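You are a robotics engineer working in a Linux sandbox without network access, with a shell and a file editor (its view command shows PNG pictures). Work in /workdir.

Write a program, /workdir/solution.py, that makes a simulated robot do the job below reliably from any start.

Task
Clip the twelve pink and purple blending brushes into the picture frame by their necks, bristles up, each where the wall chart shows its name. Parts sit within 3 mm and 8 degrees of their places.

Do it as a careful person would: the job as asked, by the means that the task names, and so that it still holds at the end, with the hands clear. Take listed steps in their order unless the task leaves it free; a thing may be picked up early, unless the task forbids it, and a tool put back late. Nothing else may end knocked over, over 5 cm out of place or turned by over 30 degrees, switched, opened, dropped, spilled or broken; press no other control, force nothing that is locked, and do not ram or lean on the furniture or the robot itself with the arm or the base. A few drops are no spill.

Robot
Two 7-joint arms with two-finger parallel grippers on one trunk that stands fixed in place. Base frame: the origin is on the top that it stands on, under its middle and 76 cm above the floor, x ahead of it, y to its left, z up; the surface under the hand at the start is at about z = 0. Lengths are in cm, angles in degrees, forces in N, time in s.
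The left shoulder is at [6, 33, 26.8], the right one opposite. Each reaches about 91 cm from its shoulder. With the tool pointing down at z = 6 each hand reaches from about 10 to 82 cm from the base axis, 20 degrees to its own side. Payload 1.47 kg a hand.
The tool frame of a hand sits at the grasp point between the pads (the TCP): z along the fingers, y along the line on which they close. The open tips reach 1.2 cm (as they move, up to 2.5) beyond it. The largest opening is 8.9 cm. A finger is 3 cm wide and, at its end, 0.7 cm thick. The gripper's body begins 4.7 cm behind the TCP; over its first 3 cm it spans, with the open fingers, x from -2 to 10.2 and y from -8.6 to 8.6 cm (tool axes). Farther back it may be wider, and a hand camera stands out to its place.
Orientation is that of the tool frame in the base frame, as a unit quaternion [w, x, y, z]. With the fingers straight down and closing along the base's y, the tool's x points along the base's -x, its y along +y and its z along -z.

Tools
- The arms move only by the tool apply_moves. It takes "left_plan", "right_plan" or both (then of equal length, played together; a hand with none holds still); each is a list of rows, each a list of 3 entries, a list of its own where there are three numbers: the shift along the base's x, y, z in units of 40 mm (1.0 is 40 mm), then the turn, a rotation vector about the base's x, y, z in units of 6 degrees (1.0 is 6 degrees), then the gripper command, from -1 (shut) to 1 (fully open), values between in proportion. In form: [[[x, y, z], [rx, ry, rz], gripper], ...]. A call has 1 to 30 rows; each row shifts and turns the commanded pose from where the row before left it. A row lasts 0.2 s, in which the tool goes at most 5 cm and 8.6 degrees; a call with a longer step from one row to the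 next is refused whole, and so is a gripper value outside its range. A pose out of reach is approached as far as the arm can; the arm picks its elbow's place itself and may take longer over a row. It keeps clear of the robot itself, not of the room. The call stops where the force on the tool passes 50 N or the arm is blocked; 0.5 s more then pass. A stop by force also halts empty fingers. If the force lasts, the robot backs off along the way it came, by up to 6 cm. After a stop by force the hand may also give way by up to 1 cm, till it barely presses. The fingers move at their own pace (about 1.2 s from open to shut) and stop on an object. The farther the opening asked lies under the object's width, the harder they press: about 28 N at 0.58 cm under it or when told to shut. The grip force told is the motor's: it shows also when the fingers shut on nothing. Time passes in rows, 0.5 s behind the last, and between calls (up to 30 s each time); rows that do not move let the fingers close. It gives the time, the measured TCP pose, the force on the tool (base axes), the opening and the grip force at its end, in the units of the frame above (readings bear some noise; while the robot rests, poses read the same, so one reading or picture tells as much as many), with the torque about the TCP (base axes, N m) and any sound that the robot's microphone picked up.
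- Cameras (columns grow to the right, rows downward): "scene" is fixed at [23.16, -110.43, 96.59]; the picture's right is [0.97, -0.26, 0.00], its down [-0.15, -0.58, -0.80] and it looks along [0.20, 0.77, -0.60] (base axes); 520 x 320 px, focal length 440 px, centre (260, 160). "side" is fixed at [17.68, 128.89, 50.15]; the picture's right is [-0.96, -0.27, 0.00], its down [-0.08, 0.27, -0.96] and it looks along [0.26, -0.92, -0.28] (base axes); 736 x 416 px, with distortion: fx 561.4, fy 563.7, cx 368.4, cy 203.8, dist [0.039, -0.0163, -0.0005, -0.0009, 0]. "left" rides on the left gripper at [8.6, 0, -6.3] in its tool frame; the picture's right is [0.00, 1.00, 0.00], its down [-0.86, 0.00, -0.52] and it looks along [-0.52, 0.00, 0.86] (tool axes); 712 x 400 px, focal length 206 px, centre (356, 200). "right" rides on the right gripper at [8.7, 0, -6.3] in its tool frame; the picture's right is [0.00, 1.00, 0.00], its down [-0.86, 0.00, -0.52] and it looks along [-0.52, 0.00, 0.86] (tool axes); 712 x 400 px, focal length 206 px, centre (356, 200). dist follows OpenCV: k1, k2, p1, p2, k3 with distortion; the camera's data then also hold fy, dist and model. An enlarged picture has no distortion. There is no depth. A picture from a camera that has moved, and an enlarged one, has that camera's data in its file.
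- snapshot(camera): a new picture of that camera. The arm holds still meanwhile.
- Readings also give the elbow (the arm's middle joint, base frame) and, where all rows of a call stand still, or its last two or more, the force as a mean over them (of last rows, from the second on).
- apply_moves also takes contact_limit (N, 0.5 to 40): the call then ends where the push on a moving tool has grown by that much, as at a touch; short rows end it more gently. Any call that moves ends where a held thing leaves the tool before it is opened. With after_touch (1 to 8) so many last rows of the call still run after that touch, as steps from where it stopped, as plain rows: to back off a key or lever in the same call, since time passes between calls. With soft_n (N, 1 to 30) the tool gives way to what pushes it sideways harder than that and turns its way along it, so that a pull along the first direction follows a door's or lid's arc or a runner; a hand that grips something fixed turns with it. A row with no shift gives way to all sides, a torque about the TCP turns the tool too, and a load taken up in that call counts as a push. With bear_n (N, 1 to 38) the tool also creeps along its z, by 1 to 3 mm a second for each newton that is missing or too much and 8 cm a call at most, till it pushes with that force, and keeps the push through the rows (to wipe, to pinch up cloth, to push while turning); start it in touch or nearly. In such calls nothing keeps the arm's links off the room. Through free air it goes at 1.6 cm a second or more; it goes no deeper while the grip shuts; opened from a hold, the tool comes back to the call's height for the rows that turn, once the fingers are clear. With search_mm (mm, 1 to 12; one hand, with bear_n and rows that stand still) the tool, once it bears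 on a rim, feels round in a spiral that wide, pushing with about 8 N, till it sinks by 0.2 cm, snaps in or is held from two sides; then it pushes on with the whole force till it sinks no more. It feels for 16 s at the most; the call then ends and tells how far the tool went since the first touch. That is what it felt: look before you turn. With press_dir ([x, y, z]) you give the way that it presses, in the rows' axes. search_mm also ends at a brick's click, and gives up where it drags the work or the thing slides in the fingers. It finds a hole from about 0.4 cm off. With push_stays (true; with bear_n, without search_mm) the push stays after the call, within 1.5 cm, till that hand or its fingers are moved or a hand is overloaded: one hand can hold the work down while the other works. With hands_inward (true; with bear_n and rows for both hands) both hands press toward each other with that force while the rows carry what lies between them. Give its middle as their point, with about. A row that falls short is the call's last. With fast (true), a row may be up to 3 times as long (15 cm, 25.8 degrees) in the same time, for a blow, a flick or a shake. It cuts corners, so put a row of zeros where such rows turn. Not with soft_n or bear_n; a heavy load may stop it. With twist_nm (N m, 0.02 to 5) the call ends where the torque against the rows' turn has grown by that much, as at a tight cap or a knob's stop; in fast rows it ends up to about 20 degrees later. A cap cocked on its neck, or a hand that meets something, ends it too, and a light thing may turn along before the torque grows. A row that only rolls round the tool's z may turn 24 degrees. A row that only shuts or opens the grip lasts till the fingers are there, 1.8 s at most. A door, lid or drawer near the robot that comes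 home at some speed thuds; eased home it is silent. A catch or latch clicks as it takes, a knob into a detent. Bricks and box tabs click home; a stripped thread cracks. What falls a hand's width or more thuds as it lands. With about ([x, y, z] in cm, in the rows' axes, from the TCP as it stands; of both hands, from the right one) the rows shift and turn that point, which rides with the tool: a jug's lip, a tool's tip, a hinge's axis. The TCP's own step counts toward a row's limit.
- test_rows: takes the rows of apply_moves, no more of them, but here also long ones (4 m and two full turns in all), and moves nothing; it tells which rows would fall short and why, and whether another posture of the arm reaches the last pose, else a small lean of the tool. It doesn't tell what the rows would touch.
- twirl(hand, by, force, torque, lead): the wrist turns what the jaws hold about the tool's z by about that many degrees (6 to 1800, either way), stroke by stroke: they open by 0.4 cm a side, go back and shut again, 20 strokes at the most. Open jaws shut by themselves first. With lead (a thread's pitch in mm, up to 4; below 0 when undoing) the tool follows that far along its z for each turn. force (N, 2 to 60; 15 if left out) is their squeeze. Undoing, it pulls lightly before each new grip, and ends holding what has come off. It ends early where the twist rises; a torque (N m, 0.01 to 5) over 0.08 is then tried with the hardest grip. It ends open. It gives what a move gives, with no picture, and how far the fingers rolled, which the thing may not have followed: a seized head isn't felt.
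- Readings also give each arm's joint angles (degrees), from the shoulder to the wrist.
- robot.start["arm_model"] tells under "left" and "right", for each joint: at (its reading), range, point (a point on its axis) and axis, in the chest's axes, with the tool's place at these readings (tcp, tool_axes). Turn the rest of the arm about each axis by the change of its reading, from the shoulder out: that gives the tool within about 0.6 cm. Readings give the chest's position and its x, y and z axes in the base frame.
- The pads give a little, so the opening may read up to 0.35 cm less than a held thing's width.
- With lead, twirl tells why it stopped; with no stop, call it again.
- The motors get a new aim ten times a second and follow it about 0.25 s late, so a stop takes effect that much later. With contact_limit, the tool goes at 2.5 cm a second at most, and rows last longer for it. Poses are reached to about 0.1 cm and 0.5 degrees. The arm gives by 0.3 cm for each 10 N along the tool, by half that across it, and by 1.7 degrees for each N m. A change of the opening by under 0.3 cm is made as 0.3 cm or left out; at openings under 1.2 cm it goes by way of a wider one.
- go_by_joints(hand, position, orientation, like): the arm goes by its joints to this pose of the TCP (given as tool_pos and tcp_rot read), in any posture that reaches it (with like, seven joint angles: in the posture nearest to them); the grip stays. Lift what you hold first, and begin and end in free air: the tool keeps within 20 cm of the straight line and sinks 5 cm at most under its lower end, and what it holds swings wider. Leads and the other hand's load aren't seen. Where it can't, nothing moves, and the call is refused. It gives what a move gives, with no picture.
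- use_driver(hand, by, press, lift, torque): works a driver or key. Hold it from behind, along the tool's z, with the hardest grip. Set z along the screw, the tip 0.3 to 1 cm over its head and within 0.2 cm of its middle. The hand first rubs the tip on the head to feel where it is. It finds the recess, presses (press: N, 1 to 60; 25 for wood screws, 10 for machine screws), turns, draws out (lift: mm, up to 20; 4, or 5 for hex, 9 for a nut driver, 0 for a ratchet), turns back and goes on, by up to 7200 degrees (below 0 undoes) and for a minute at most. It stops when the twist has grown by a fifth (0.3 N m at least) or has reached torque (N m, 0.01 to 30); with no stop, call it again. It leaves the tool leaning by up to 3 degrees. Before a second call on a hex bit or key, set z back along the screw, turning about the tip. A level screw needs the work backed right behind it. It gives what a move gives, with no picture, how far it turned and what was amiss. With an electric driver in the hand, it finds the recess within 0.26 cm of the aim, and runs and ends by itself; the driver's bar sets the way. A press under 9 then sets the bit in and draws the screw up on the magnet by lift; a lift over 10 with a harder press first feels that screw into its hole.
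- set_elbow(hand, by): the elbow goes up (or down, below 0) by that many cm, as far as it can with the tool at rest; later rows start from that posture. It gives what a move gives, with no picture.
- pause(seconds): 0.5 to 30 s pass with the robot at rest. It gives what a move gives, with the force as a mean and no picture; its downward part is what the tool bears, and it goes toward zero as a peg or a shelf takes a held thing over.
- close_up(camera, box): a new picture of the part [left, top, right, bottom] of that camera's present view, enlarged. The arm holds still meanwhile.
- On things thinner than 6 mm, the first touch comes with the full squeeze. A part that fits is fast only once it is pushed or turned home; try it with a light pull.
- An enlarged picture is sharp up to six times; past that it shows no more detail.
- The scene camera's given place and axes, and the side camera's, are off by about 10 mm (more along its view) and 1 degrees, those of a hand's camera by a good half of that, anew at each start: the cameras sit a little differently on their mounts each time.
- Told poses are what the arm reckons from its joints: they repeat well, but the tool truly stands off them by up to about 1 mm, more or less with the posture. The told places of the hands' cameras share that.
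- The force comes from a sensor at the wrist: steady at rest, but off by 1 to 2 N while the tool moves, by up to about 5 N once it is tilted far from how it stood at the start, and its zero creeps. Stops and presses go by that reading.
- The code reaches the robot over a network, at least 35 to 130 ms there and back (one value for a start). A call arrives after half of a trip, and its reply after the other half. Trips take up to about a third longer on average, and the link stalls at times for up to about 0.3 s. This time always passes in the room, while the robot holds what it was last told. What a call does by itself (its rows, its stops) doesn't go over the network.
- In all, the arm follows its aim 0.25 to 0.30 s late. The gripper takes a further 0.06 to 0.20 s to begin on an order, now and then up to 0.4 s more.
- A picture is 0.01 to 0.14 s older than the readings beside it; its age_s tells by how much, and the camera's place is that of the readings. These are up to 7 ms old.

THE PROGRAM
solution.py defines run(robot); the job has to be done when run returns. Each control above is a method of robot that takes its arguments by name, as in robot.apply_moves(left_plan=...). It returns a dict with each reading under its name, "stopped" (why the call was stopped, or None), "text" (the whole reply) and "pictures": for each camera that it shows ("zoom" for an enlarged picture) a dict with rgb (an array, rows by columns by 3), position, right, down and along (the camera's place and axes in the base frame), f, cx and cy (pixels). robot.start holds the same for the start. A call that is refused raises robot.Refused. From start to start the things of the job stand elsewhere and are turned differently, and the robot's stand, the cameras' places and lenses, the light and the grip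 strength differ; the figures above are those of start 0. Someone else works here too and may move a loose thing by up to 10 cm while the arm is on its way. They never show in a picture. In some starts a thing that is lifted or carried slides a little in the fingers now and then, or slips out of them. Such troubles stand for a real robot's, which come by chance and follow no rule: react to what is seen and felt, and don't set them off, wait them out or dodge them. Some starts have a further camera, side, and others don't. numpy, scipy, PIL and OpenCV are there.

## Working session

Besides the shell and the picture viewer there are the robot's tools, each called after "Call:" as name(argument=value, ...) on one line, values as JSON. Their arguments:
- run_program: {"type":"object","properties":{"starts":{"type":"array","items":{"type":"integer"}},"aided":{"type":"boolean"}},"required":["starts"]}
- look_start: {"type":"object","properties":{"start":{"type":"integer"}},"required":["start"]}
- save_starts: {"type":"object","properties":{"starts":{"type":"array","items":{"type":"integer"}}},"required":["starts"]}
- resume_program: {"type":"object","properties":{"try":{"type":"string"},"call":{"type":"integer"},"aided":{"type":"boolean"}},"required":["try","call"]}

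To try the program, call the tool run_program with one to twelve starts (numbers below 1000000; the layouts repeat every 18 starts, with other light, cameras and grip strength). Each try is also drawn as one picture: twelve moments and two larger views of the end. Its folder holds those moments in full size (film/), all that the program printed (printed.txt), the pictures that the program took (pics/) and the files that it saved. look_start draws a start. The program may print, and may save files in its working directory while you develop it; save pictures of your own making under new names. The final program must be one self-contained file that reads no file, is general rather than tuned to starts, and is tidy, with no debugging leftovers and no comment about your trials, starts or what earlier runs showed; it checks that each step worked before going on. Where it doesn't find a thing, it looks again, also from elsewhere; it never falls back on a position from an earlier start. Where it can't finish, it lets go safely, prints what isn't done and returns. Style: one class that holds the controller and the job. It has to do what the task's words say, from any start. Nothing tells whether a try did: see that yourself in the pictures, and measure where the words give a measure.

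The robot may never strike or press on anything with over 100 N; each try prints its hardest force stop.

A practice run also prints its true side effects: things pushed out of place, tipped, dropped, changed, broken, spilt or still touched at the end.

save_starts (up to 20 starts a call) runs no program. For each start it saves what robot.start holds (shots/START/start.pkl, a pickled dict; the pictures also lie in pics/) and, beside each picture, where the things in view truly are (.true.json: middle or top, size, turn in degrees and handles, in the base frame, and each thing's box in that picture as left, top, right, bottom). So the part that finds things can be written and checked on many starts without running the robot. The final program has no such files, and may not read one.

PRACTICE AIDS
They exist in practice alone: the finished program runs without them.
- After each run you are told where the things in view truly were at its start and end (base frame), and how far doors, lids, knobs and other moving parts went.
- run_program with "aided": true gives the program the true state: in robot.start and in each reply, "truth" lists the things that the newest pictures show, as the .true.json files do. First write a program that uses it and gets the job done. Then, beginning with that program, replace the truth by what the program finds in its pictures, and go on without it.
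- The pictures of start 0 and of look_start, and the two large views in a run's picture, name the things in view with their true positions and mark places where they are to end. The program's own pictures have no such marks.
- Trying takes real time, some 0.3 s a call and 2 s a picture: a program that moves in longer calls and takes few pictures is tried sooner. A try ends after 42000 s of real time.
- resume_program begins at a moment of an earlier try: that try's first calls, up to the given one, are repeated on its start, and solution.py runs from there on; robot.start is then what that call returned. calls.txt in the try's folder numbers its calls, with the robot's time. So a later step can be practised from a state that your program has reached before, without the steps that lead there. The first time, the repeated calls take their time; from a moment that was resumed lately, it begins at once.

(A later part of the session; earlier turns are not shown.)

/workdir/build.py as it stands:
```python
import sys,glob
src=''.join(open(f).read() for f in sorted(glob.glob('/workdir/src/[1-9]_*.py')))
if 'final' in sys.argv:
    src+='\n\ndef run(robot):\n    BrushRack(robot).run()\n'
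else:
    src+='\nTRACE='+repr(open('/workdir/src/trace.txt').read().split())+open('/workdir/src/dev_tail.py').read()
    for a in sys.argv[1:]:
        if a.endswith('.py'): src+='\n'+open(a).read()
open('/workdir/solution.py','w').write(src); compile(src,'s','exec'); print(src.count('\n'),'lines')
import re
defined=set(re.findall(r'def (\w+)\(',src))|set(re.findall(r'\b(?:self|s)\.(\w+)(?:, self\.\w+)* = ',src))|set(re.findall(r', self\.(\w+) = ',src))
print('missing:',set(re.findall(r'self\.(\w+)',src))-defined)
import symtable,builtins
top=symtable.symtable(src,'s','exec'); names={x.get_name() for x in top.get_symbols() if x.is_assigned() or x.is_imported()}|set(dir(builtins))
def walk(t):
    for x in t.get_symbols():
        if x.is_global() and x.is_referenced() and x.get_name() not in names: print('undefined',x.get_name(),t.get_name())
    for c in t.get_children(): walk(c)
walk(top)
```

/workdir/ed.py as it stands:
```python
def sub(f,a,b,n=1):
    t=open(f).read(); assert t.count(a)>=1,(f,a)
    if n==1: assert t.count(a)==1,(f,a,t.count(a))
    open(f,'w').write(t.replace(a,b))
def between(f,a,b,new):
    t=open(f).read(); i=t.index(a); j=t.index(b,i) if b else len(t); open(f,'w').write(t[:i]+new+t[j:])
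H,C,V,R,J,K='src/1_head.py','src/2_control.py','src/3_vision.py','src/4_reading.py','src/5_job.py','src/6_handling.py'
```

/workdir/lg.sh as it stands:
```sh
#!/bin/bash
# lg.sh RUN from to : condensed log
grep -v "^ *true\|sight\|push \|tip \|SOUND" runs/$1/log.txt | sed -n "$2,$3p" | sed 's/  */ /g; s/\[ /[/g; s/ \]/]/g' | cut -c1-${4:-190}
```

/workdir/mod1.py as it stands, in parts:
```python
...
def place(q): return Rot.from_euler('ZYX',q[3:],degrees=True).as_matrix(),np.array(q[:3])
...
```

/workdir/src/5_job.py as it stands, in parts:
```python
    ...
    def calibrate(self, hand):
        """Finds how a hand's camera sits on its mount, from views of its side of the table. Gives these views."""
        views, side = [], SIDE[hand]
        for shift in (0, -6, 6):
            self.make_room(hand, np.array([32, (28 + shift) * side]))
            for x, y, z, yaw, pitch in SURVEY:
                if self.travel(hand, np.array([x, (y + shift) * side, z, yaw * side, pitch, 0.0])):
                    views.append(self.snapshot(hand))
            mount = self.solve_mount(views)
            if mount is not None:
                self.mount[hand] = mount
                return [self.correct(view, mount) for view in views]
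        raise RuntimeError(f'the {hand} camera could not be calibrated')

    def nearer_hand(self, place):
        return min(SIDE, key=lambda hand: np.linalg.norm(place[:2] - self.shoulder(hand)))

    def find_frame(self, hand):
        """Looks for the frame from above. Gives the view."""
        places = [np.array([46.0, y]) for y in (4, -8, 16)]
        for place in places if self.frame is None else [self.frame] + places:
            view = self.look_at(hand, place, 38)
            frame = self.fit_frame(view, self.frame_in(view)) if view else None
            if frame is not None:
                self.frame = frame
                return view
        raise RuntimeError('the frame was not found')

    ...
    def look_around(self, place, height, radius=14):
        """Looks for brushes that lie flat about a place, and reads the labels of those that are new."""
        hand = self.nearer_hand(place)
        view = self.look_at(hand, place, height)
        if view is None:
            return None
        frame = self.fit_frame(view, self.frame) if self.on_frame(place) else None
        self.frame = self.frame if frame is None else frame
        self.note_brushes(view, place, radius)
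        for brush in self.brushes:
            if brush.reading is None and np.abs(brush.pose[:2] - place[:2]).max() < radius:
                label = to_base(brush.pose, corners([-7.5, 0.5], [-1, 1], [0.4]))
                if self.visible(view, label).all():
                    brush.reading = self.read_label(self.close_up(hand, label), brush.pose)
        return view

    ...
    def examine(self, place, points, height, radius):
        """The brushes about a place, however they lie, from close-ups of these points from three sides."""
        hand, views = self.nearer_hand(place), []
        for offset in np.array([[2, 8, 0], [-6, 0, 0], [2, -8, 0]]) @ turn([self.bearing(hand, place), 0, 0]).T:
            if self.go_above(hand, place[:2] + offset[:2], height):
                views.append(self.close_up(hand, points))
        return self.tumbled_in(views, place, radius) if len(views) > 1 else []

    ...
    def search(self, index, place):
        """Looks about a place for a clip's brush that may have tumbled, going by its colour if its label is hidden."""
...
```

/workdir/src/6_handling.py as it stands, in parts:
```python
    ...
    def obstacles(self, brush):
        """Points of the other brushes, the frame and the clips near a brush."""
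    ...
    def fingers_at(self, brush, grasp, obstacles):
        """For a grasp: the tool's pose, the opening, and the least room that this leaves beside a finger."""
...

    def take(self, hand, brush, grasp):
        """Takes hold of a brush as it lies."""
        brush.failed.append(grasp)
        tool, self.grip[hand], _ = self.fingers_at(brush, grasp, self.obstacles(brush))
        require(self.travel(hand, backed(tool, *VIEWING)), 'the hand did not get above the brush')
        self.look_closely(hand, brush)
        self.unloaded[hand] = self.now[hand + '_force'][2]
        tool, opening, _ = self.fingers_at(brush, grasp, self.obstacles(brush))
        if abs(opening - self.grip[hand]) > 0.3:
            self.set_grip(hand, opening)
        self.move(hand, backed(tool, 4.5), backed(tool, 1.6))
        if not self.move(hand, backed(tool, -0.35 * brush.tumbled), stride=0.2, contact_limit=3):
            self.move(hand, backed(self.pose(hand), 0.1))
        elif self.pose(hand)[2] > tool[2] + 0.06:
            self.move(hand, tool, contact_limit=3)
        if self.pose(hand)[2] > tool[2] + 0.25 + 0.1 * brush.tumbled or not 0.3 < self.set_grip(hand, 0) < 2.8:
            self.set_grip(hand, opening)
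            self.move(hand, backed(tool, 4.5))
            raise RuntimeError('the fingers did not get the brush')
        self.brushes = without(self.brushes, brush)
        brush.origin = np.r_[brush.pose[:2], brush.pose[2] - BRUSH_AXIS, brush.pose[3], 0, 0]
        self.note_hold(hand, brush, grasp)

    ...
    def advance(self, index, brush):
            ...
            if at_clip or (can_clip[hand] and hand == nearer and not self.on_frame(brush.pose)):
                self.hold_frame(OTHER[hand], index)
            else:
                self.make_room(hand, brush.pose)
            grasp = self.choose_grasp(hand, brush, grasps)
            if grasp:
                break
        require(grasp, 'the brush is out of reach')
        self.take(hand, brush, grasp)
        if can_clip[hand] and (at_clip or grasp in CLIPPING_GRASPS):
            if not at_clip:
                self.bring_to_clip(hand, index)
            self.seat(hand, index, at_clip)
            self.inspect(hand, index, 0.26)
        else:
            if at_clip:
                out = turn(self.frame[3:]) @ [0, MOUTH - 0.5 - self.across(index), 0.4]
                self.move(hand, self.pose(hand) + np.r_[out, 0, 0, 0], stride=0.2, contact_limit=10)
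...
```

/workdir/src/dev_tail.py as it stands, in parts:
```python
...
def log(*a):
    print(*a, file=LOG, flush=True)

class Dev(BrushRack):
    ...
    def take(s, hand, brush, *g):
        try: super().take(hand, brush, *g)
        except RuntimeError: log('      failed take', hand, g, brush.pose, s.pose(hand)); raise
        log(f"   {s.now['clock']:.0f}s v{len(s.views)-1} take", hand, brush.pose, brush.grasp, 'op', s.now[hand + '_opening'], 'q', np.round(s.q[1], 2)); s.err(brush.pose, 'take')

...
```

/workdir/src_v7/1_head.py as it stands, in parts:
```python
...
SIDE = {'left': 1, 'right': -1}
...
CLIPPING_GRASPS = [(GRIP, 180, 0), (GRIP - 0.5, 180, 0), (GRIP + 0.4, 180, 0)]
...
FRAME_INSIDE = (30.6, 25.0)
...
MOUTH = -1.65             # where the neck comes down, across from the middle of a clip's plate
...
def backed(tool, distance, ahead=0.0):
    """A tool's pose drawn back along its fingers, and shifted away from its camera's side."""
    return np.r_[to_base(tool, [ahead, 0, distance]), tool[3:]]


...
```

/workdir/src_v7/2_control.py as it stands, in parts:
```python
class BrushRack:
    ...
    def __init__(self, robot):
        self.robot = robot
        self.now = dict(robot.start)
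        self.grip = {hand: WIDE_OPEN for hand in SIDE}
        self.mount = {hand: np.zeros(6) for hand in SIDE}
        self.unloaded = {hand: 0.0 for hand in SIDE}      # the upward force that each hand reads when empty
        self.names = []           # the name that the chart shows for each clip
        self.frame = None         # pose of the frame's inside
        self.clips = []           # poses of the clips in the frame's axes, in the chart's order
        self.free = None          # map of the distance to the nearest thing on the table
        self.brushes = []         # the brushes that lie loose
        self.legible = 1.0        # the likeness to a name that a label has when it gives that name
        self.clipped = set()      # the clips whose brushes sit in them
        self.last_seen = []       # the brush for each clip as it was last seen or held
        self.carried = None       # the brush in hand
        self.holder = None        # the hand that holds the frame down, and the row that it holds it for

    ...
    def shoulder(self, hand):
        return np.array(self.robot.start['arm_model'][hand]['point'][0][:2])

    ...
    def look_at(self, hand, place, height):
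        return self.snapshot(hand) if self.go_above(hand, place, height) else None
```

View /workdir/tmp/m.png

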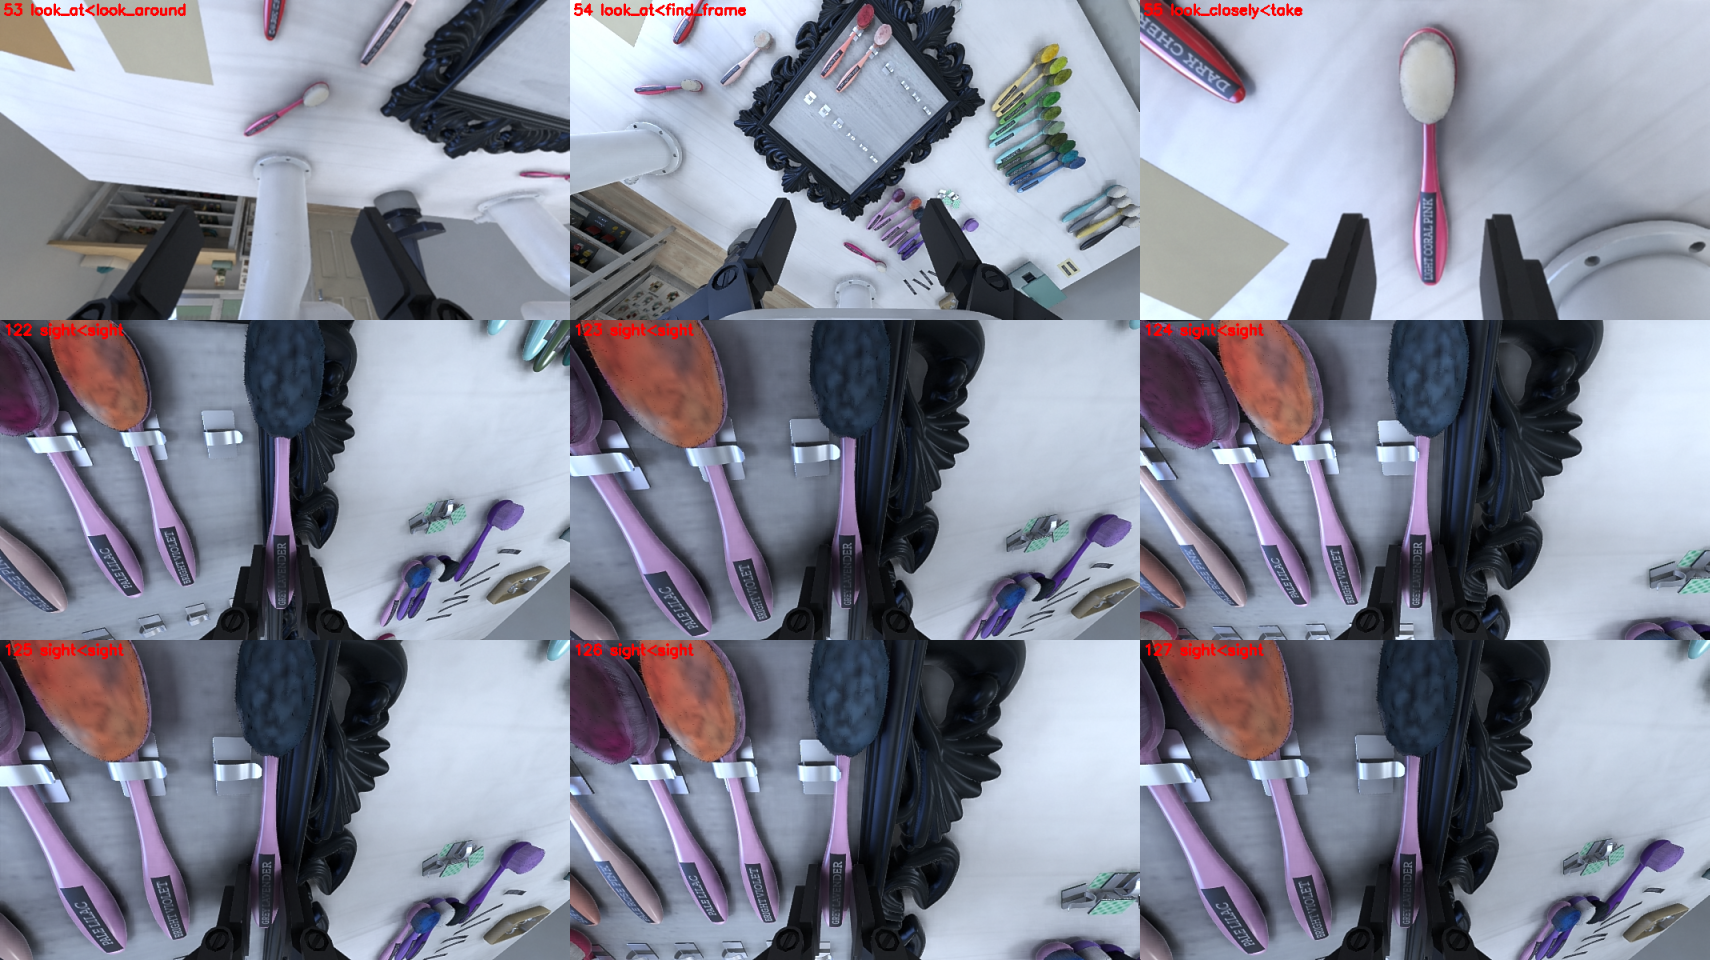

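```bash
cd /workdir; cat > t46.py <<'E'
import glob,re,numpy as np,collections
num=lambda s:[float(x) for x in re.findall(r'-?\d+\.?\d*',s)]
st=collections.defaultdict(list)
for p in sorted(glob.glob('runs/03[03569]_*/log.txt')):
    L=open(p).read().split('\n'); cur=[]; seq=[]
    for i,l in enumerate(L):
        if l.strip().startswith('tip'): seq=[]; cur.append(seq)
        if l.strip().startswith('sight') and cur and 'held' in l:
            e=num(l.split('frame+')[0]); h=num(l.split('held')[1].split('op')[0]); op=num(l.split(' op ')[1])[0]
            if op<2.1 and e[2]<1: seq.append((e[1],e[2],h[2],h[4]))
        m=re.search(r'FILL (\d+)',l)
        if m:
            for s in cur:
                if s: st[int(m[1])].append((p[5:17],s))
            cur=[]
for k in sorted(st):
    bad=[(r,s) for r,s in st[k] if len(s)>1 and s[1][0]<-1.0]
    print(k,len(st[k]),len(bad))
    if k in(5,11):
        for r,s in st[k]: print('    ',r,'heldz',s[0][2],'h0',s[0][1],[x[0] for x in s])
    else:
        for r,s in bad: print('    ',r,'heldz',s[0][2],'h0',s[0][1],[x[0] for x in s])
E
python t46.py
```

```text
0 25 0
1 25 0
2 24 0
3 25 0
4 25 1
     033_start151 heldz -2.09 h0 0.07 [-1.71, -1.04, 0.19, 0.18, 0.18, 0.18, 0.18, 0.09, 0.04]
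5 27 5
     030_start144 heldz -2.09 h0 0.31 [-1.72, -0.13]
     030_start145 heldz -2.12 h0 0.26 [-1.83, -0.0]
     030_start146 heldz -2.07 h0 0.32 [-1.69, -1.27, -1.43, 0.02]
     030_start147 heldz -2.21 h0 0.37 [-1.78, 0.01]
     033_start148 heldz -2.0 h0 0.39 [-1.78, -0.05]
     033_start149 heldz -2.09 h0 0.34 [-1.82, 0.06]
     033_start150 heldz -2.1 h0 0.36 [-1.74, 0.08]
     033_start151 heldz -2.09 h0 0.34 [-1.81, -0.07]
     033_start152 heldz -2.0 h0 0.31 [-1.81, -1.13, -1.58, -1.39, -1.61, -1.36]
     033_start152 heldz -2.11 h0 0.27 [-1.66, -0.09]
     033_start153 heldz -2.1 h0 0.37 [-1.82, -0.14, 0.09]
     035_start149 heldz -2.06 h0 0.27 [-1.71, -0.02]
     035_start152 heldz -2.07 h0 0.26 [-1.75, -0.12, 0.09]
     035_start154 heldz -2.06 h0 0.28 [-1.7, -1.32, -1.59, -0.3, 0.15, 0.12, 0.14, 0.01]
     035_start155 heldz -2.1 h0 0.31 [-1.77, -0.08, 0.14, 0.09]
     035_start156 heldz -2.13 h0 0.22 [-1.67, -0.06]
     035_start157 heldz -2.1 h0 0.36 [-1.73, 0.1]
     036_start158 heldz -2.02 h0 0.27 [-1.69, -0.07, -0.05]
     036_start159 heldz -2.25 h0 0.2 [-1.68, -0.06]
     036_start160 heldz -2.21 h0 0.28 [-1.68, -0.07]
     036_start161 heldz -2.16 h0 0.25 [-1.89, -0.06]
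     036_start163 heldz -2.1 h0 0.27 [-1.73, -0.07]
     039_start162 heldz -2.01 h0 0.3 [-1.63, -1.1, -0.09]
     039_start163 heldz -2.07 h0 0.32 [-1.71, -0.04]
     039_start164 heldz -2.03 h0 0.28 [-1.68, -1.27, -1.71, -1.22, -1.63, -1.27]
     039_start164 heldz -2.18 h0 0.27 [-1.72, -0.18, 0.04]
     039_start165 heldz -2.1 h0 0.31 [-1.82, -0.15, -0.0]
6 25 0
7 26 1
     030_start147 heldz -2.56 h0 0.01 [-2.48, -2.5, -2.7, -2.73, -2.7, -2.72]
8 25 0
9 25 1
     030_start146 heldz -2.1 h0 0.1 [-1.76, -1.06, 0.17, 0.22, 0.18, 0.14]
10 25 0
11 25 0
     030_start144 heldz -2.01 h0 0.15 [-1.71, -0.06]
     030_start145 heldz -2.06 h0 0.07 [-1.73, -0.05]
     030_start146 heldz -2.11 h0 0.2 [-1.72, -0.22, 0.02]
     030_start147 heldz -2.05 h0 0.19 [-1.84, 0.04]
     033_start148 heldz -2.1 h0 0.17 [-1.79, -0.05]
     033_start149 heldz -2.15 h0 0.15 [-1.78, -0.63, 0.27, 0.27, 0.07]
     033_start150 heldz -2.0 h0 0.25 [-1.76, -0.77, 0.25, 0.28, 0.19, 0.1]
     033_start151 heldz -2.03 h0 0.17 [-1.7, 0.02]
     033_start152 heldz -1.99 h0 0.28 [-1.75, -0.06]
     033_start153 heldz -1.95 h0 0.24 [-1.68, 0.01]
     035_start149 heldz -2.03 h0 0.26 [-1.78, 0.04]
     035_start152 heldz -1.95 h0 0.33 [-1.57, 0.07]
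     035_start154 heldz -2.06 h0 0.17 [-1.8, -0.03]
     035_start155 heldz -2.07 h0 0.19 [-1.73, 0.01]
     035_start156 heldz -2.1 h0 0.12 [-1.78, 0.01]
     035_start157 heldz -2.03 h0 0.1 [-1.7, -0.01]
     036_start158 heldz -2.12 h0 0.13 [-1.75, 0.05]
     036_start159 heldz -2.03 h0 0.17 [-1.78, 0.02, -0.02]
     036_start160 heldz -2.04 h0 0.13 [-1.76, -0.01]
     036_start161 heldz -2.02 h0 0.2 [-1.69, -0.05]
     036_start163 heldz -2.06 h0 0.2 [-1.76, 0.02]
     039_start162 heldz -2.02 h0 0.16 [-1.76, -0.01]
     039_start163 heldz -1.96 h0 0.27 [-1.73, 0.05]
     039_start164 heldz -2.08 h0 0.15 [-1.79, -0.09]
     039_start165 heldz -2.09 h0 0.08 [-1.71, -0.04]
```

```bash
cd /workdir; ./lg.sh 039_start165 1 30 170; grep -B4 -A9 "tipped" <(./lg.sh 039_start165 1 200 170)
```

```text
 ELBOW 24.4 right [43. -67. -32. 181. -44. 56. 50.] [43. -67. -31. 181. -44. 56. 50.]
 ELBOW 27.0 right [54. -35. -40. 165. -47. 37. 54.] [33. -30. -16. 167. -27. 29. 40.]
 ELBOW 45.4 left [43. -68. -33. 181. -45. 57. 49.] [43. -68. -32. 181. -44. 57. 49.]
 ELBOW 47.8 left [55. -35. -41. 165. -47. 37. 53.] [37. -30. -22. 167. -31. 30. 42.]
 ROW left mount+ [0. -0.01 0.04] views 2
 ROW right mount+ [-0. 0.02 -0.05] views 2
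 ELBOW 106.1 left [13. -62. -35. 176. -42. 52. 28.] [-11. -55. -4. 178. -5. 42. 3.]
 126s v38 take left [37.19 40.46 0.58 -1.03 -0. 0.] (-3.7, 180, 0) op 0.71 q 0.7
 126s v38 TROUBLE the brush does not lie flat in the fingers
 let go left [47.95 46.93 0.58 -20.04 0.06 -0.11] [-6. 13. -15. 141. 8. 28. -47.]
 141s v42 examine [47.95 46.93] 14 [([35.9, 32.7, 0.7, -18.6, 3.8, 150.5], 0.43)]
 158s v45 examine [42.06 49.] 3 [([42.1, 49.0, 0.6, -19.6, -0.2, 1.0], 0.66)]
162s [253] v48 search(0, [47.95 46.93]) -> B[42.15 48.98 0.58 340.74 -0. 0.]
 171s v49 take left [42.01 49.08 0.58 -19.34 0. -0.] (-3.7, 180, 0) op 1.84 q 0.71
 let go left [52.22 19.39 1.55 1.69 -0.09 -0.26] [19. 15. -1. 134. 1. 30. 19.]
191s [314] v55 FILL 0 True frame [44.76 9.04 0.9 -0.03 0. 0.]
203s [329] v57 check_all() -> None
 228s v60 take left [37.5 36.95 0.58 7.8 0. 0.] (-3.3000000000000003, 180, 0) op 1.92 q 0.73
 let go left [52.48 15.02 1.53 0.74 -0.03 0.12] [20. 18. 2. 129. -2. 32. 26.]
248s [417] v66 FILL 1 True frame [44.79 9.09 0.9 0.11 0. 0.]
 258s v68 take left [36.3 32.48 0.58 -11.14 0. 0.] (-3.7, 180, 0) op 1.84 q 0.81
 let go left [52.51 10.69 1.52 0.29 0.06 0.34] [28. 21. -1. 126. -0. 34. 27.]
279s [501] v74 FILL 2 True frame [44.79 9.13 0.9 0.11 0. 0.]
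 312s v77 take left [19.36 39.82 0.58 -109.12 -0. 0.] (-6.0, 180, 0) op 1.89 q 0.76
 ELBOW 314.7 left [0. -67. -53. 176. -52. 69. -112.] [-35. -50. -7. 180. -6. 50. -144.]
 let go left [18.13 54.95 0.54 -89.92 0.09 -0.1] [-45. -4. -22. 162. -5. 22. -153.]
 338s v80 take left [18.15 54.9 0.58 -89.11 -0. 0.] (-3.7, 180, 0) op 1.84 q 0.86
 let go left [37.02 18.54 1.51 -0.9 0.35 0.01] [-29. -9. 61. 160. 20. 26. 12.]
359s [708] v86 FILL 6 True frame [44.77 9.19 0.9 0.23 0. 0.]
 390s v89 take right [32.55 -13.01 0.58 8.83 0. -0.] (1.0, 180, 0) op 1.09 q 0.61
 let go right [37.57 6.65 1.51 0.3 0.2 -0.12] [44. 21. 11. 125. -8. 34. 59.]
656s [1774] v148 FILL 9 True frame [45.11 9.16 0.9 0.57 0. 0.]
 668s v150 take right [41.2 -33.6 0.58 32.77 0. 0.] (-3.7, 180, 0) op 1.84 q 0.86
 HANGS True v152 held [-3.65 0.14 -3.55 178.83 20.94 0.34] true tilt 19.0
 672s v152 TROUBLE the brush has tipped in the fingers
 HANGS True v153 held [-3.65 0.14 -3.55 178.83 20.94 0.34] true tilt 19.0
 let go right [38.04 -13.94 0.94 -0.05 -0.15 0.1] [25. -1. 6. 161. -79. 11. 106.]
 ELBOW 683.7 right [38. -22. 5. 174. -44. 18. 83.] [38. -22. 5. 174. -44. 18. 83.]
 ELBOW 685.9 right [46. -28. 0. 167. -32. 30. 72.] [46. -28. -0. 167. -32. 30. 72.]
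 691s v156 examine [38.04 -13.94] 14 [([32.3, -27.8, 0.8, 4.8, -2.0, 3.2], 0.63)]
 ELBOW 713.8 right [52. -58. -36. 181. -44. 44. 26.] [52. -58. -36. 181. -44. 44. 26.]
 ELBOW 716.9 right [62. -36. -39. 167. -40. 32. 28.] [47. -31. -21. 169. -21. 27. 14.]
 719s v159 examine [37.89 -13.78] 3 [([37.9, -13.8, 0.6, -0.0, -0.1, 0.3], 0.77)]
724s [2130] v161 search(10, [38.04 -13.94]) -> B[37.89 -13.77 0.58 -0.1 -0. 0.]
```

```bash
cd /workdir; cat > tmp/e3.py <<'E'
import sys; sys.path.insert(0,'/workdir')
from ed import *
sub(H,'''        self.names = []  ''','''        self.glare = {hand: 0.0 for hand in SIDE}         # the share of each hand's pictures that is washed out
        self.names = []  ''')
sub(J,'''                self.mount[hand] = mount
''','''                self.mount[hand], self.glare[hand] = mount, np.mean([view.rgb.min(-1) > 250 for view in views])
''')
sub(J,'''    def find_frame(self, hand):''','''    def viewer(self, place):
        """The hand that sees a place best: the nearer one, unless pale brushes would be lost in its glare."""
        return min(SIDE, key=lambda hand: np.linalg.norm(place[:2] - self.shoulder(hand))
                   + 50 * (self.glare[hand] > 0.28))

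    def find_frame(self, hand):''')
sub(J,'''        hand = self.nearer_hand(place)
        view = self.look_at(hand, place, height)''','''        hand = self.viewer(place)
        view = self.look_at(hand, place, height)''')
sub(J,'hand, views = self.nearer_hand(place), []','hand, views = self.viewer(place), []')
sub(K,'''    def take(self, hand, brush, grasp):
        """Takes hold of a brush as it lies."""''','''    def take(self, hand, brush, grasp, shallower):
        """Takes hold of a brush as it lies, with the fingertips this much higher than usual."""''')
sub(K,'''        tool, opening, _ = self.fingers_at(brush, grasp, self.obstacles(brush))
        if abs(opening''','''        tool, opening, _ = self.fingers_at(brush, grasp, self.obstacles(brush))
        tool = backed(tool, shallower)
        if abs(opening''')
sub(K,'''        self.take(hand, brush, grasp)
''','''        by_rim = self.clips[index][1] + MOUTH < 1.3 - FRAME_INSIDE[1] / 2       # a fingertip will stand on its slope
        self.take(hand, brush, grasp, 0.1 * (by_rim and grasp in CLIPPING_GRASPS))
''')
E
python tmp/e3.py; python build.py; awk 'length>120' src/[1-6]*.py; python -c "print(-10.35-1.65,-9.8-1.65,1.3-12.5)"
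```

```text
1765 lines
missing: set()
undefined __class__ g
-12.0 -11.450000000000001 -11.2Traceback (most recent call last):
  File "/workdir/tmp/e3.py", line 3, in <module>
    sub(H,'''        self.names = []  ''','''        self.glare = {hand: 0.0 for hand in SIDE}         # the share of each hand's pictures that is washed out
    ~~~^^^^^^^^^^^^^^^^^^^^^^^^^^^^^^^^^^^^^^^^^^^^^^^^^^^^^^^^^^^^^^^^^^^^^^^^^^^^^^^^^^^^^^^^^^^^^^^^^^^^^^^^^^^^^^^^^^^^^^^^^^^^^^^^^^^^^^^^^^^^^^^^^^^^^^
            self.names = []  ''')
            ^^^^^^^^^^^^^^^^^^^^^
  File "/workdir/ed.py", line 2, in sub
    t=open(f).read(); assert t.count(a)>=1,(f,a)
                             ^^^^^^^^^^^^^
AssertionError: ('src/1_head.py', '        self.names = []  ')
```

```bash
cd /workdir; sed -i 's/^sub(H,/sub(C,/' tmp/e3.py; python tmp/e3.py; python build.py; awk 'length>120' src/[1-6]*.py; rm -rf src_v8; cp -r src src_v8
```

```text
1773 lines
missing: set()
undefined __class__ g
```

Call:
run_program(starts=[162,166,167,168], aided=true)

```text
start 162: the program ran to its end; ended at 800 s after 664 calls; force stops 0; side effects: none; picture: runs/042_start162/film.png
truly, at the start (base frame, cm): blending brush middle [37.4, 35.5, 1.2], turned -1.0 degrees; blending brush middle [37.8, 31.9, 1.2], turned 8.0 degrees; blending brush middle [36.6, 27.6, 1.2], turned -11.0 degrees; blending brush middle [32.5, -17.9, 1.2], turned 9.0 degrees; blending brush middle [33.7, -21.0, 1.2], turned -5.0 degrees; blending brush middle [32.8, -24.4, 1.2], turned -1.0 degrees; blending brush middle [20.8, 33.1, 1.2], turned -66.0 degrees; blending brush middle [19.6, -24.1, 1.2], turned -77.0 degrees; blending brush middle [32.6, -27.3, 1.2], turned 1.0 degrees; blending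 brush middle [32.9, -30.3, 1.2], turned 5.0 degrees; blending brush middle [37.8, -38.5, 1.2], turned 14.0 degrees; blending brush middle [32.2, -32.9, 1.2], turned 4.0 degrees; sixth lower clip tongue middle [40.4, -5.7, 1.6], turned to -0.0 degrees (shut 0.0, open 28.0); fifth lower clip tongue middle [40.7, -2.1, 1.6], turned to -0.0 degrees (shut 0.0, open 28.0); fourth lower clip tongue middle [40.6, 1.6, 1.6], turned to -0.0 degrees (shut 0.0, open 28.0); third lower clip tongue middle [40.5, 5.5, 1.6], turned to -0.0 degrees (shut 0.0, open 28.0)
truly, at the end (base frame, cm): blending brush middle [52.6, 14.5, 2.1], turned 2.0 degrees; blending brush middle [52.7, 10.1, 2.1], turned 1.0 degrees; blending brush middle [52.7, 5.6, 2.1], turned 0.0 degrees; blending brush middle [52.7, 1.1, 2.1], turned 0.0 degrees; blending brush middle [52.8, -2.4, 2.1], turned 0.0 degrees; blending brush middle [52.6, -5.9, 2.1], turned 1.0 degrees; blending brush middle [37.3, 13.5, 2.1], turned 0.0 degrees; blending brush middle [37.4, 9.6, 2.1], turned -1.0 degrees; blending brush middle [37.5, 5.7, 2.1], turned 1.0 degrees; blending brush middle [37.5, 1.7, 2.1], turned 1.0 degrees; blending brush middle [37.6, -2.0, 2.1], turned 2.0 degrees; blending brush middle [37.3, -5.6, 2.1], turned 0.0 degrees; label strip middle [31.2, -45.6, 0.1], its own corners [[29.1, -42.5, 0.1], [32.5, -49.1, 0.1], [33.3, -48.7, 0.1], [29.9, -42.1, 0.1]], 100% lying open; label strip middle [35.8, -48.6, 0.1], its own corners [[36.3, -45.3, 0.3], [34.5, -51.6, 0.3], [35.3, -51.9, 0.3], [37.1, -45.6, 0.3]], 100% lying open; blank card middle [30.0, 51.5, 0.0], turned -86.0 degrees; label strip middle [28.0, -46.3, 0.0], its own corners [[26.6, -42.8, 0.1], [28.5, -50.1, 0.1], [29.3, -49.8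, 0.1], [27.5, -42.6, 0.1]], 100% lying open
truly, parts that move: sixth lower clip tongue turns from 0 (shut) to 28 (open) degrees: -0 at the start, -0 to -0 on the way, -0 at the end; fifth lower clip tongue turns from 0 (shut) to 28 (open) degrees: -0 at the start, -0 to -0 on the way, -0 at the end; fourth lower clip tongue turns from 0 (shut) to 28 (open) degrees: -0 at the start, -0 to -0 on the way, -0 at the end; third lower clip tongue turns from 0 (shut) to 28 (open) degrees: -0 at the start, -0 to -0 on the way, -0 at the end; loose clip tongue turns from 0 (shut) to 28 (open) degrees: -0 at the start, -0 to -0 on the way, -0 at the end; loose clip tongue turns from 0 (shut) to 28 (open) degrees: -0 at the start, -0 to -0 on the way, -0 at the end; loose clip tongue turns from 0 (shut) to 28 (open) degrees: -0 at the start, -0 to -0 on the way, -0 at the end; first lower clip tongue turns from 0 (shut) to 28 (open) degrees: -0 at the start, -0 to -0 on the way, -0 at the end
All twelve brushes are clipped in.
real 2212 clock 800.1 views 174 calls 494

start 166: the program ran to its end; ended at 793 s after 703 calls; force stops 0; side effects: none; picture: runs/042_start166/film.png
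truly, at the start (base frame, cm): blending brush middle [37.4, 35.5, 1.2], turned -1.0 degrees; blending brush middle [39.1, 31.8, 1.2], turned 7.0 degrees; blending brush middle [36.6, 27.6, 1.2], turned -11.0 degrees; blending brush middle [32.5, -17.9, 1.2], turned 9.0 degrees; blending brush middle [33.7, -21.0, 1.2], turned -5.0 degrees; blending brush middle [32.8, -24.4, 1.2], turned -1.0 degrees; blending brush middle [21.5, 36.9, 1.2], turned -98.0 degrees; blending brush middle [19.6, -26.2, 1.2], turned -89.0 degrees; blending brush middle [32.6, -27.3, 1.2], turned 1.0 degrees; blending brush middle [32.9, -30.3, 1.2], turned 5.0 degrees; blending brush middle [41.5, -39.0, 1.2], turned 29.0 degrees; blending brush middle [32.2, -32.9, 1.2], turned 4.0 degrees; sixth lower clip tongue middle [40.4, -5.7, 1.6], turned to -0.0 degrees (shut 0.0, open 28.0); fifth lower clip tongue middle [40.7, -2.1, 1.6], turned to -0.0 degrees (shut 0.0, open 28.0); sixth upper clip tongue middle [55.7, -6.3, 1.6], turned to -0.0 degrees (shut 0.0, open 28.0); loose clip tongue middle [45.7, -25.5, 0.7], turned to -0.0 degrees (shut 0.0, open 28.0)
truly, at the end (base frame, cm): blending brush middle [52.7, 14.5, 2.1], turned 2.0 degrees; blending brush middle [52.8, 10.0, 2.1], turned 1.0 degrees; blending brush middle [52.8, 5.6, 2.1], turned 0.0 degrees; blending brush middle [52.9, 1.0, 2.1], turned 0.0 degrees; blending brush middle [52.9, -2.5, 2.1], turned 0.0 degrees; blending brush middle [52.7, -6.2, 2.1], turned 0.0 degrees; blending brush middle [37.4, 13.4, 2.1], turned 0.0 degrees; blending brush middle [37.5, 9.6, 2.1], turned -1.0 degrees; blending brush middle [37.5, 5.6, 2.1], turned 1.0 degrees; blending brush middle [37.6, 1.8, 2.1], turned 0.0 degrees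; blending brush middle [37.7, -2.1, 2.1], turned 2.0 degrees; blending brush middle [37.5, -5.7, 2.1], turned 0.0 degrees; label strip middle [31.2, -45.6, 0.1], its own corners [[29.1, -42.5, 0.1], [32.5, -49.1, 0.1], [33.3, -48.7, 0.1], [29.9, -42.1, 0.1]], 100% lying open; label strip middle [35.8, -48.6, 0.1], its own corners [[36.3, -45.3, 0.3], [34.5, -51.6, 0.3], [35.3, -51.9, 0.3], [37.1, -45.6, 0.3]], 100% lying open; label strip middle [28.0, -46.3, 0.0], its own corners [[26.7, -42.8, 0.1], [28.5, -50.0, 0.1], [29.3, -49.8, 0.1], [27.5, -42.6, 0.1]], 100% lying open; blank card middle [30.0, 51.5, 0.0], turned -86.0 degrees
truly, parts that move: sixth lower clip tongue turns from 0 (shut) to 28 (open) degrees: -0 at the start, -0 to 6.1 on the way, -0 at the end; fifth lower clip tongue turns from 0 (shut) to 28 (open) degrees: -0 at the start, -0 to -0 on the way, -0 at the end; sixth upper clip tongue turns from 0 (shut) to 28 (open) degrees: -0 at the start, -0 to -0 on the way, -0 at the end; loose clip tongue turns from 0 (shut) to 28 (open) degrees: -0 at the start, -0 to -0 on the way, -0 at the end; fourth lower clip tongue turns from 0 (shut) to 28 (open) degrees: -0 at the start, -0 to 9.7 on the way, -0 at the end; loose clip tongue turns from 0 (shut) to 28 (open) degrees: -0 at the start, -0 to -0 on the way, -0 at the end; loose clip tongue turns from 0 (shut) to 28 (open) degrees: -0 at the start, -0 to -0 on the way, -0 at the end; first lower clip tongue turns from 0 (shut) to 28 (open) degrees: -0 at the start, -0 to -0 on the way, -0 at the end
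Clip 7: the fingers did not get the brush.
All twelve brushes are clipped in.
real 2350 clock 793.1 views 185 calls 506

start 167: the program ran to its end; ended at 911 s after 825 calls; force stops 0; side effects: none; picture: runs/042_start167/film.png
truly, at the start (base frame, cm): blending brush middle [37.4, 25.5, 1.2], turned -1.0 degrees; blending brush middle [37.8, 21.9, 1.2], turned 8.0 degrees; blending brush middle [36.6, 17.6, 1.2], turned -11.0 degrees; blending brush middle [32.5, -27.9, 1.2], turned 9.0 degrees; blending brush middle [33.7, -31.0, 1.2], turned -5.0 degrees; blending brush middle [32.8, -34.4, 1.2], turned -1.0 degrees; blending brush middle [20.3, 24.0, 1.2], turned -107.0 degrees; blending brush middle [18.6, -38.2, 1.2], turned -63.0 degrees; blending brush middle [32.9, -37.3, 1.2], turned 0.0 degrees; blending brush middle [32.9, -40.3, 1.2], turned 5.0 degrees; blending brush middle [40.3, -47.4, 1.2], turned 5.0 degrees; blending brush middle [32.2, -42.9, 1.2], turned 4.0 degrees; loose clip tongue middle [45.7, -35.5, 0.7], turned to -0.0 degrees (shut 0.0, open 28.0); loose clip tongue middle [47.2, -38.0, 0.8], turned to -0.0 degrees (shut 0.0, open 28.0); backing paper middle [45.4, -37.5, 1.0], turned -178.0 degrees; backing paper middle [46.5, -39.7, 1.0], turned -49.0 degrees
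truly, at the end (base frame, cm): blending brush middle [52.6, 4.5, 2.1], turned 2.0 degrees; blending brush middle [52.7, 0.0, 2.1], turned 1.0 degrees; blending brush middle [52.8, -4.3, 2.1], turned 0.0 degrees; blending brush middle [52.8, -9.0, 2.1], turned 0.0 degrees; blending brush middle [52.8, -12.5, 2.1], turned 0.0 degrees; blending brush middle [52.6, -16.2, 2.1], turned 0.0 degrees; blending brush middle [37.3, 3.5, 2.1], turned 0.0 degrees; blending brush middle [37.5, -0.4, 2.1], turned -1.0 degrees; blending brush middle [37.4, -4.5, 2.1], turned 2.0 degrees; blending brush middle [37.6, -8.4, 2.1], turned 1.0 degrees; blending brush middle [37.6, -12.1, 2.1], turned 2.0 degrees; blending brush middle [37.3, -15.6, 2.1], turned 0.0 degrees; blank card middle [30.0, 41.5, 0.0], turned -86.0 degrees; label strip middle [31.2, -55.6, 0.1], its own corners [[29.1, -52.5, 0.1], [32.5, -59.1, 0.1], [33.3, -58.7, 0.1], [29.9, -52.1, 0.1]], 100% lying open; label strip middle [25.2, -54.1, 0.1], its own corners [[25.3, -50.6, 0.2], [24.2, -57.5, 0.3], [25.1, -57.6, 0.3], [26.2, -50.7, 0.2]], 100% lying open; label strip middle [28.0, -56.3, 0.0], its own corners [[26.6, -52.8, 0.1], [28.5, -60.1, 0.1], [29.3, -59.8, 0.1], [27.5, -52.6, 0.1]], 100% lying open
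truly, parts that move: loose clip tongue turns from 0 (shut) to 28 (open) degrees: -0 at the start, -0 to -0 on the way, -0 at the end; loose clip tongue turns from 0 (shut) to 28 (open) degrees: -0 at the start, -0 to -0 on the way, -0 at the end; sixth lower clip tongue turns from 0 (shut) to 28 (open) degrees: -0 at the start, -0 to -0 on the way, -0 at the end; fifth lower clip tongue turns from 0 (shut) to 28 (open) degrees: -0 at the start, -0 to -0 on the way, -0 at the end; loose clip tongue turns from 0 (shut) to 28 (open) degrees: -0 at the start, -0 to -0 on the way, -0 at the end; fourth lower clip tongue turns from 0 (shut) to 28 (open) degrees: -0 at the start, -0 to -0 on the way, -0 at the end; fourth upper clip tongue turns from 0 (shut) to 28 (open) degrees: -0 at the start, -0 to -0 on the way, -0 at the end; fifth upper clip tongue turns from 0 (shut) to 28 (open) degrees: -0 at the start, -0 to -0 on the way, -0 at the end
Clip 8: the brush slipped out of the fingers.
Clip 10: the brush slipped out of the fingers.
Clip 10: the brush has tipped in the fingers.
All twelve brushes are clipped in.
real 2862 clock 911.2 views 234 calls 619

start 168: the program ran to its end; ended at 719 s after 658 calls; force stops 0; side effects: none; picture: runs/042_start168/film.png
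truly, at the start (base frame, cm): blending brush middle [37.4, 25.5, 1.2], turned -1.0 degrees; blending brush middle [37.8, 21.9, 1.2], turned 8.0 degrees; blending brush middle [36.6, 17.6, 1.2], turned -11.0 degrees; blending brush middle [32.5, -27.9, 1.2], turned 9.0 degrees; blending brush middle [33.7, -31.0, 1.2], turned -5.0 degrees; blending brush middle [32.8, -34.4, 1.2], turned -1.0 degrees; blending brush middle [21.8, 23.3, 1.2], turned -59.0 degrees; blending brush middle [18.2, -38.9, 1.2], turned -84.0 degrees; blending brush middle [32.6, -37.3, 1.2], turned 1.0 degrees; blending brush middle [32.9, -40.3, 1.2], turned 5.0 degrees; blending brush middle [43.4, -47.7, 1.2], turned 7.0 degrees; blending brush middle [32.2, -42.9, 1.2], turned 4.0 degrees; first lower clip tongue middle [40.4, 3.4, 1.6], turned to -0.0 degrees (shut 0.0, open 28.0); second lower clip tongue middle [40.5, -0.5, 1.6], turned to -0.0 degrees (shut 0.0, open 28.0); sixth lower clip tongue middle [40.4, -15.7, 1.6], turned to -0.0 degrees (shut 0.0, open 28.0); third lower clip tongue middle [40.5, -4.5, 1.6], turned to -0.0 degrees (shut 0.0, open 28.0)
truly, at the end (base frame, cm): blending brush middle [52.7, 4.4, 2.1], turned 2.0 degrees; blending brush middle [52.7, 0.0, 2.1], turned 1.0 degrees; blending brush middle [52.8, -4.4, 2.1], turned 0.0 degrees; blending brush middle [52.7, -9.0, 2.1], turned 0.0 degrees; blending brush middle [52.8, -12.6, 2.1], turned 0.0 degrees; blending brush middle [52.6, -16.2, 2.1], turned 0.0 degrees; blending brush middle [37.3, 3.4, 2.1], turned 1.0 degrees; blending brush middle [37.4, -0.5, 2.1], turned -1.0 degrees; blending brush middle [37.4, -4.4, 2.1], turned 0.0 degrees; blending brush middle [37.5, -8.4, 2.1], turned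 0.0 degrees; blending brush middle [37.6, -12.1, 2.1], turned 1.0 degrees; blending brush middle [37.3, -15.6, 2.1], turned -1.0 degrees; blank card middle [30.0, 41.5, 0.0], turned -86.0 degrees; label strip middle [31.2, -55.6, 0.1], its own corners [[29.1, -52.5, 0.1], [32.5, -59.1, 0.1], [33.3, -58.7, 0.1], [29.9, -52.1, 0.1]], 100% lying open; label strip middle [25.2, -54.1, 0.1], its own corners [[25.3, -50.6, 0.2], [24.2, -57.5, 0.3], [25.1, -57.6, 0.3], [26.2, -50.7, 0.2]], 100% lying open; blank card middle [29.0, 56.5, 0.0], turned -97.0 degrees
truly, parts that move: first lower clip tongue turns from 0 (shut) to 28 (open) degrees: -0 at the start, -0 to -0 on the way, -0 at the end; second lower clip tongue turns from 0 (shut) to 28 (open) degrees: -0 at the start, -0 to -0 on the way, -0 at the end; sixth lower clip tongue turns from 0 (shut) to 28 (open) degrees: -0 at the start, -0 to -0 on the way, -0 at the end; third lower clip tongue turns from 0 (shut) to 28 (open) degrees: -0 at the start, -0 to 0.1 on the way, -0 at the end; fifth lower clip tongue turns from 0 (shut) to 28 (open) degrees: -0 at the start, -0 to -0 on the way, -0 at the end; loose clip tongue turns from 0 (shut) to 28 (open) degrees: -0 at the start, -0 to -0 on the way, -0 at the end; fourth lower clip tongue turns from 0 (shut) to 28 (open) degrees: -0 at the start, -0 to -0 on the way, -0 at the end; fourth upper clip tongue turns from 0 (shut) to 28 (open) degrees: -0 at the start, -0 to -0 on the way, -0 at the end
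All twelve brushes are clipped in.
real 2023 clock 718.6 views 181 calls 494
```

```bash
cd /workdir; python build.py final; wc -l solution.py; python -m pyflakes solution.py 2>&1 | head; grep -n "truth\|open(\|pickle\|log(\|import " solution.py; tail -12 solution.py; cp solution.py final_v8.py; grep -h "TIGHT" runs/042_start16[678]/log.txt | wc -l
```

```text
1633 lines
missing: set()
1633 solution.py
python3.13: No module named pyflakes
7:from itertools import product
8:from types import SimpleNamespace
10:import cv2
11:import numpy as np
12:from scipy.interpolate import PchipInterpolator
13:from scipy.optimize import least_squares, linear_sum_assignment
14:from scipy.spatial.transform import Rotation
460:        logs = np.log(cv2.GaussianBlur(image.astype(np.float32), (0, 0), blur) + 12)
615:        return float(np.exp(np.log(np.maximum(shares, 0.03)).mean()) * min(len(shares) / 6, 1))
629:        return np.log(np.median(neck, (0, 1)) / white + 0.05)
864:        image = np.log(view.rgb.max(-1).astype(np.float32) + 12)
    def run(self):
        self.attempt('Stopped early', self.do_job)
        if self.carried:
            self.attempt('Letting go', self.set_down_here)
        for hand in SIDE:
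            self.attempt(f'The {hand} hand is not clear', self.park, hand)
        missing = [index + 1 for index in range(12) if index not in self.clipped]
        print(f'Not done: clips {missing}.' if missing else 'All twelve brushes are clipped in.')


def run(robot):
    BrushRack(robot).run()
10
```

View /workdir/runs/042_start167/film.png

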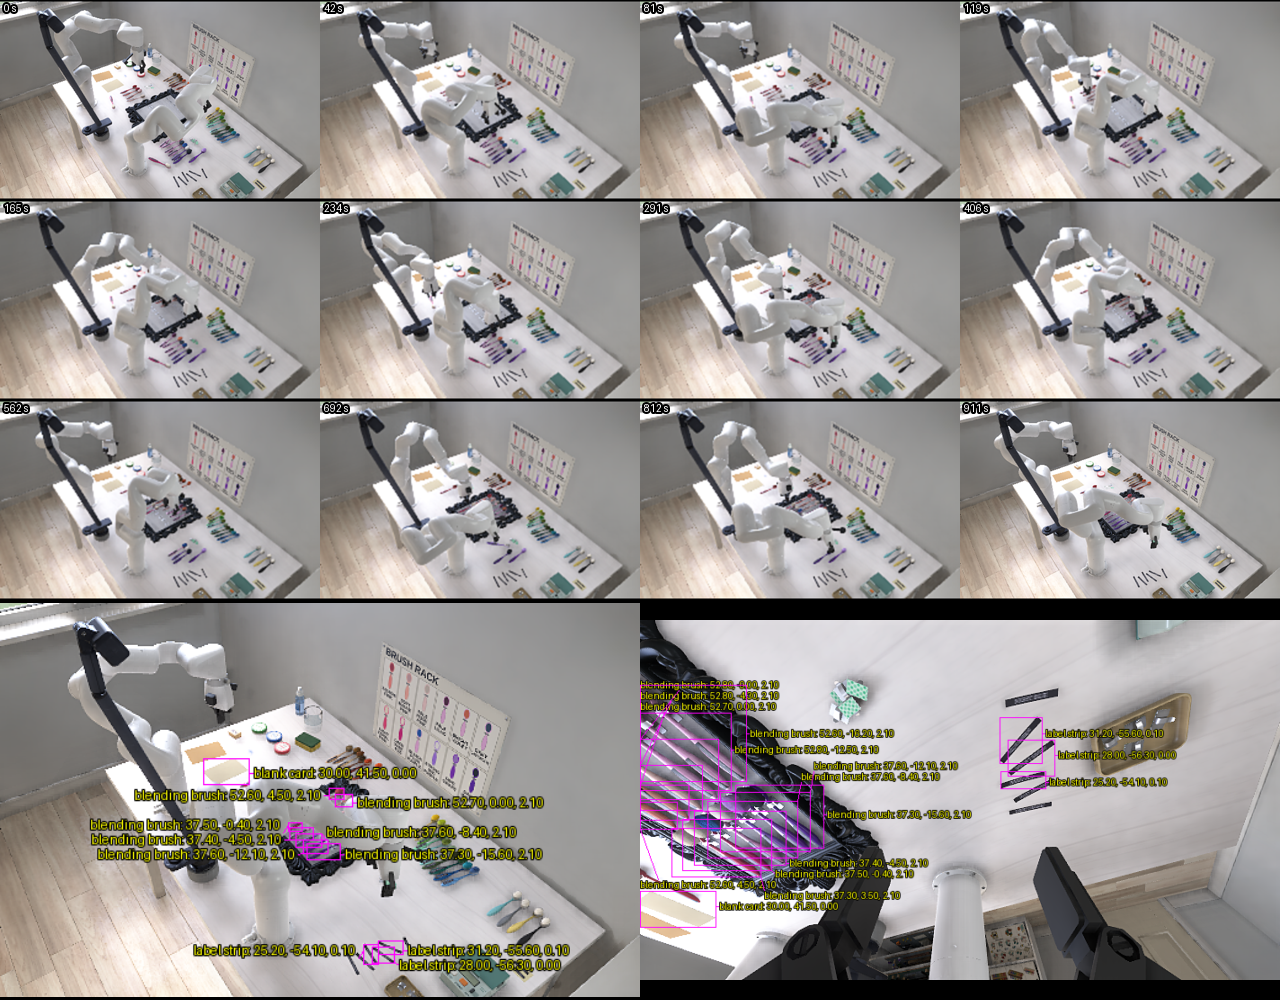

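```bash
cd /workdir; cat > unused.py <<'E'
import ast,re,collections
s=open('solution.py').read(); t=ast.parse(s)
names=set()
for n in ast.walk(t):
    if isinstance(n,(ast.FunctionDef,ast.ClassDef)): names.add(n.name)
    if isinstance(n,(ast.Import,ast.ImportFrom)): names|={a.asname or a.name for a in n.names}
    if isinstance(n,ast.Name) and isinstance(n.ctx,ast.Store): names.add(n.id)
    if isinstance(n,ast.Attribute) and isinstance(n.ctx,ast.Store): names.add(n.attr)
print([n for n in names if len(re.findall(r'\b'+n+r'\b',s))<2])
for f in ast.walk(t):
    if isinstance(f,ast.FunctionDef):
        loads={n.id for n in ast.walk(f) if isinstance(n,ast.Name) and isinstance(n.ctx,ast.Load)}
        u={n.id for n in ast.walk(f) if isinstance(n,ast.Name) and isinstance(n.ctx,ast.Store)}|{a.arg for a in f.args.args}
        u-=loads|{'_'}
        if u: print(f.name,u)
E
python unused.py
```

```text
['__init__', 'linear_sum_assignment']
chart_cells {'count'}
fingers_at {'self'}
```

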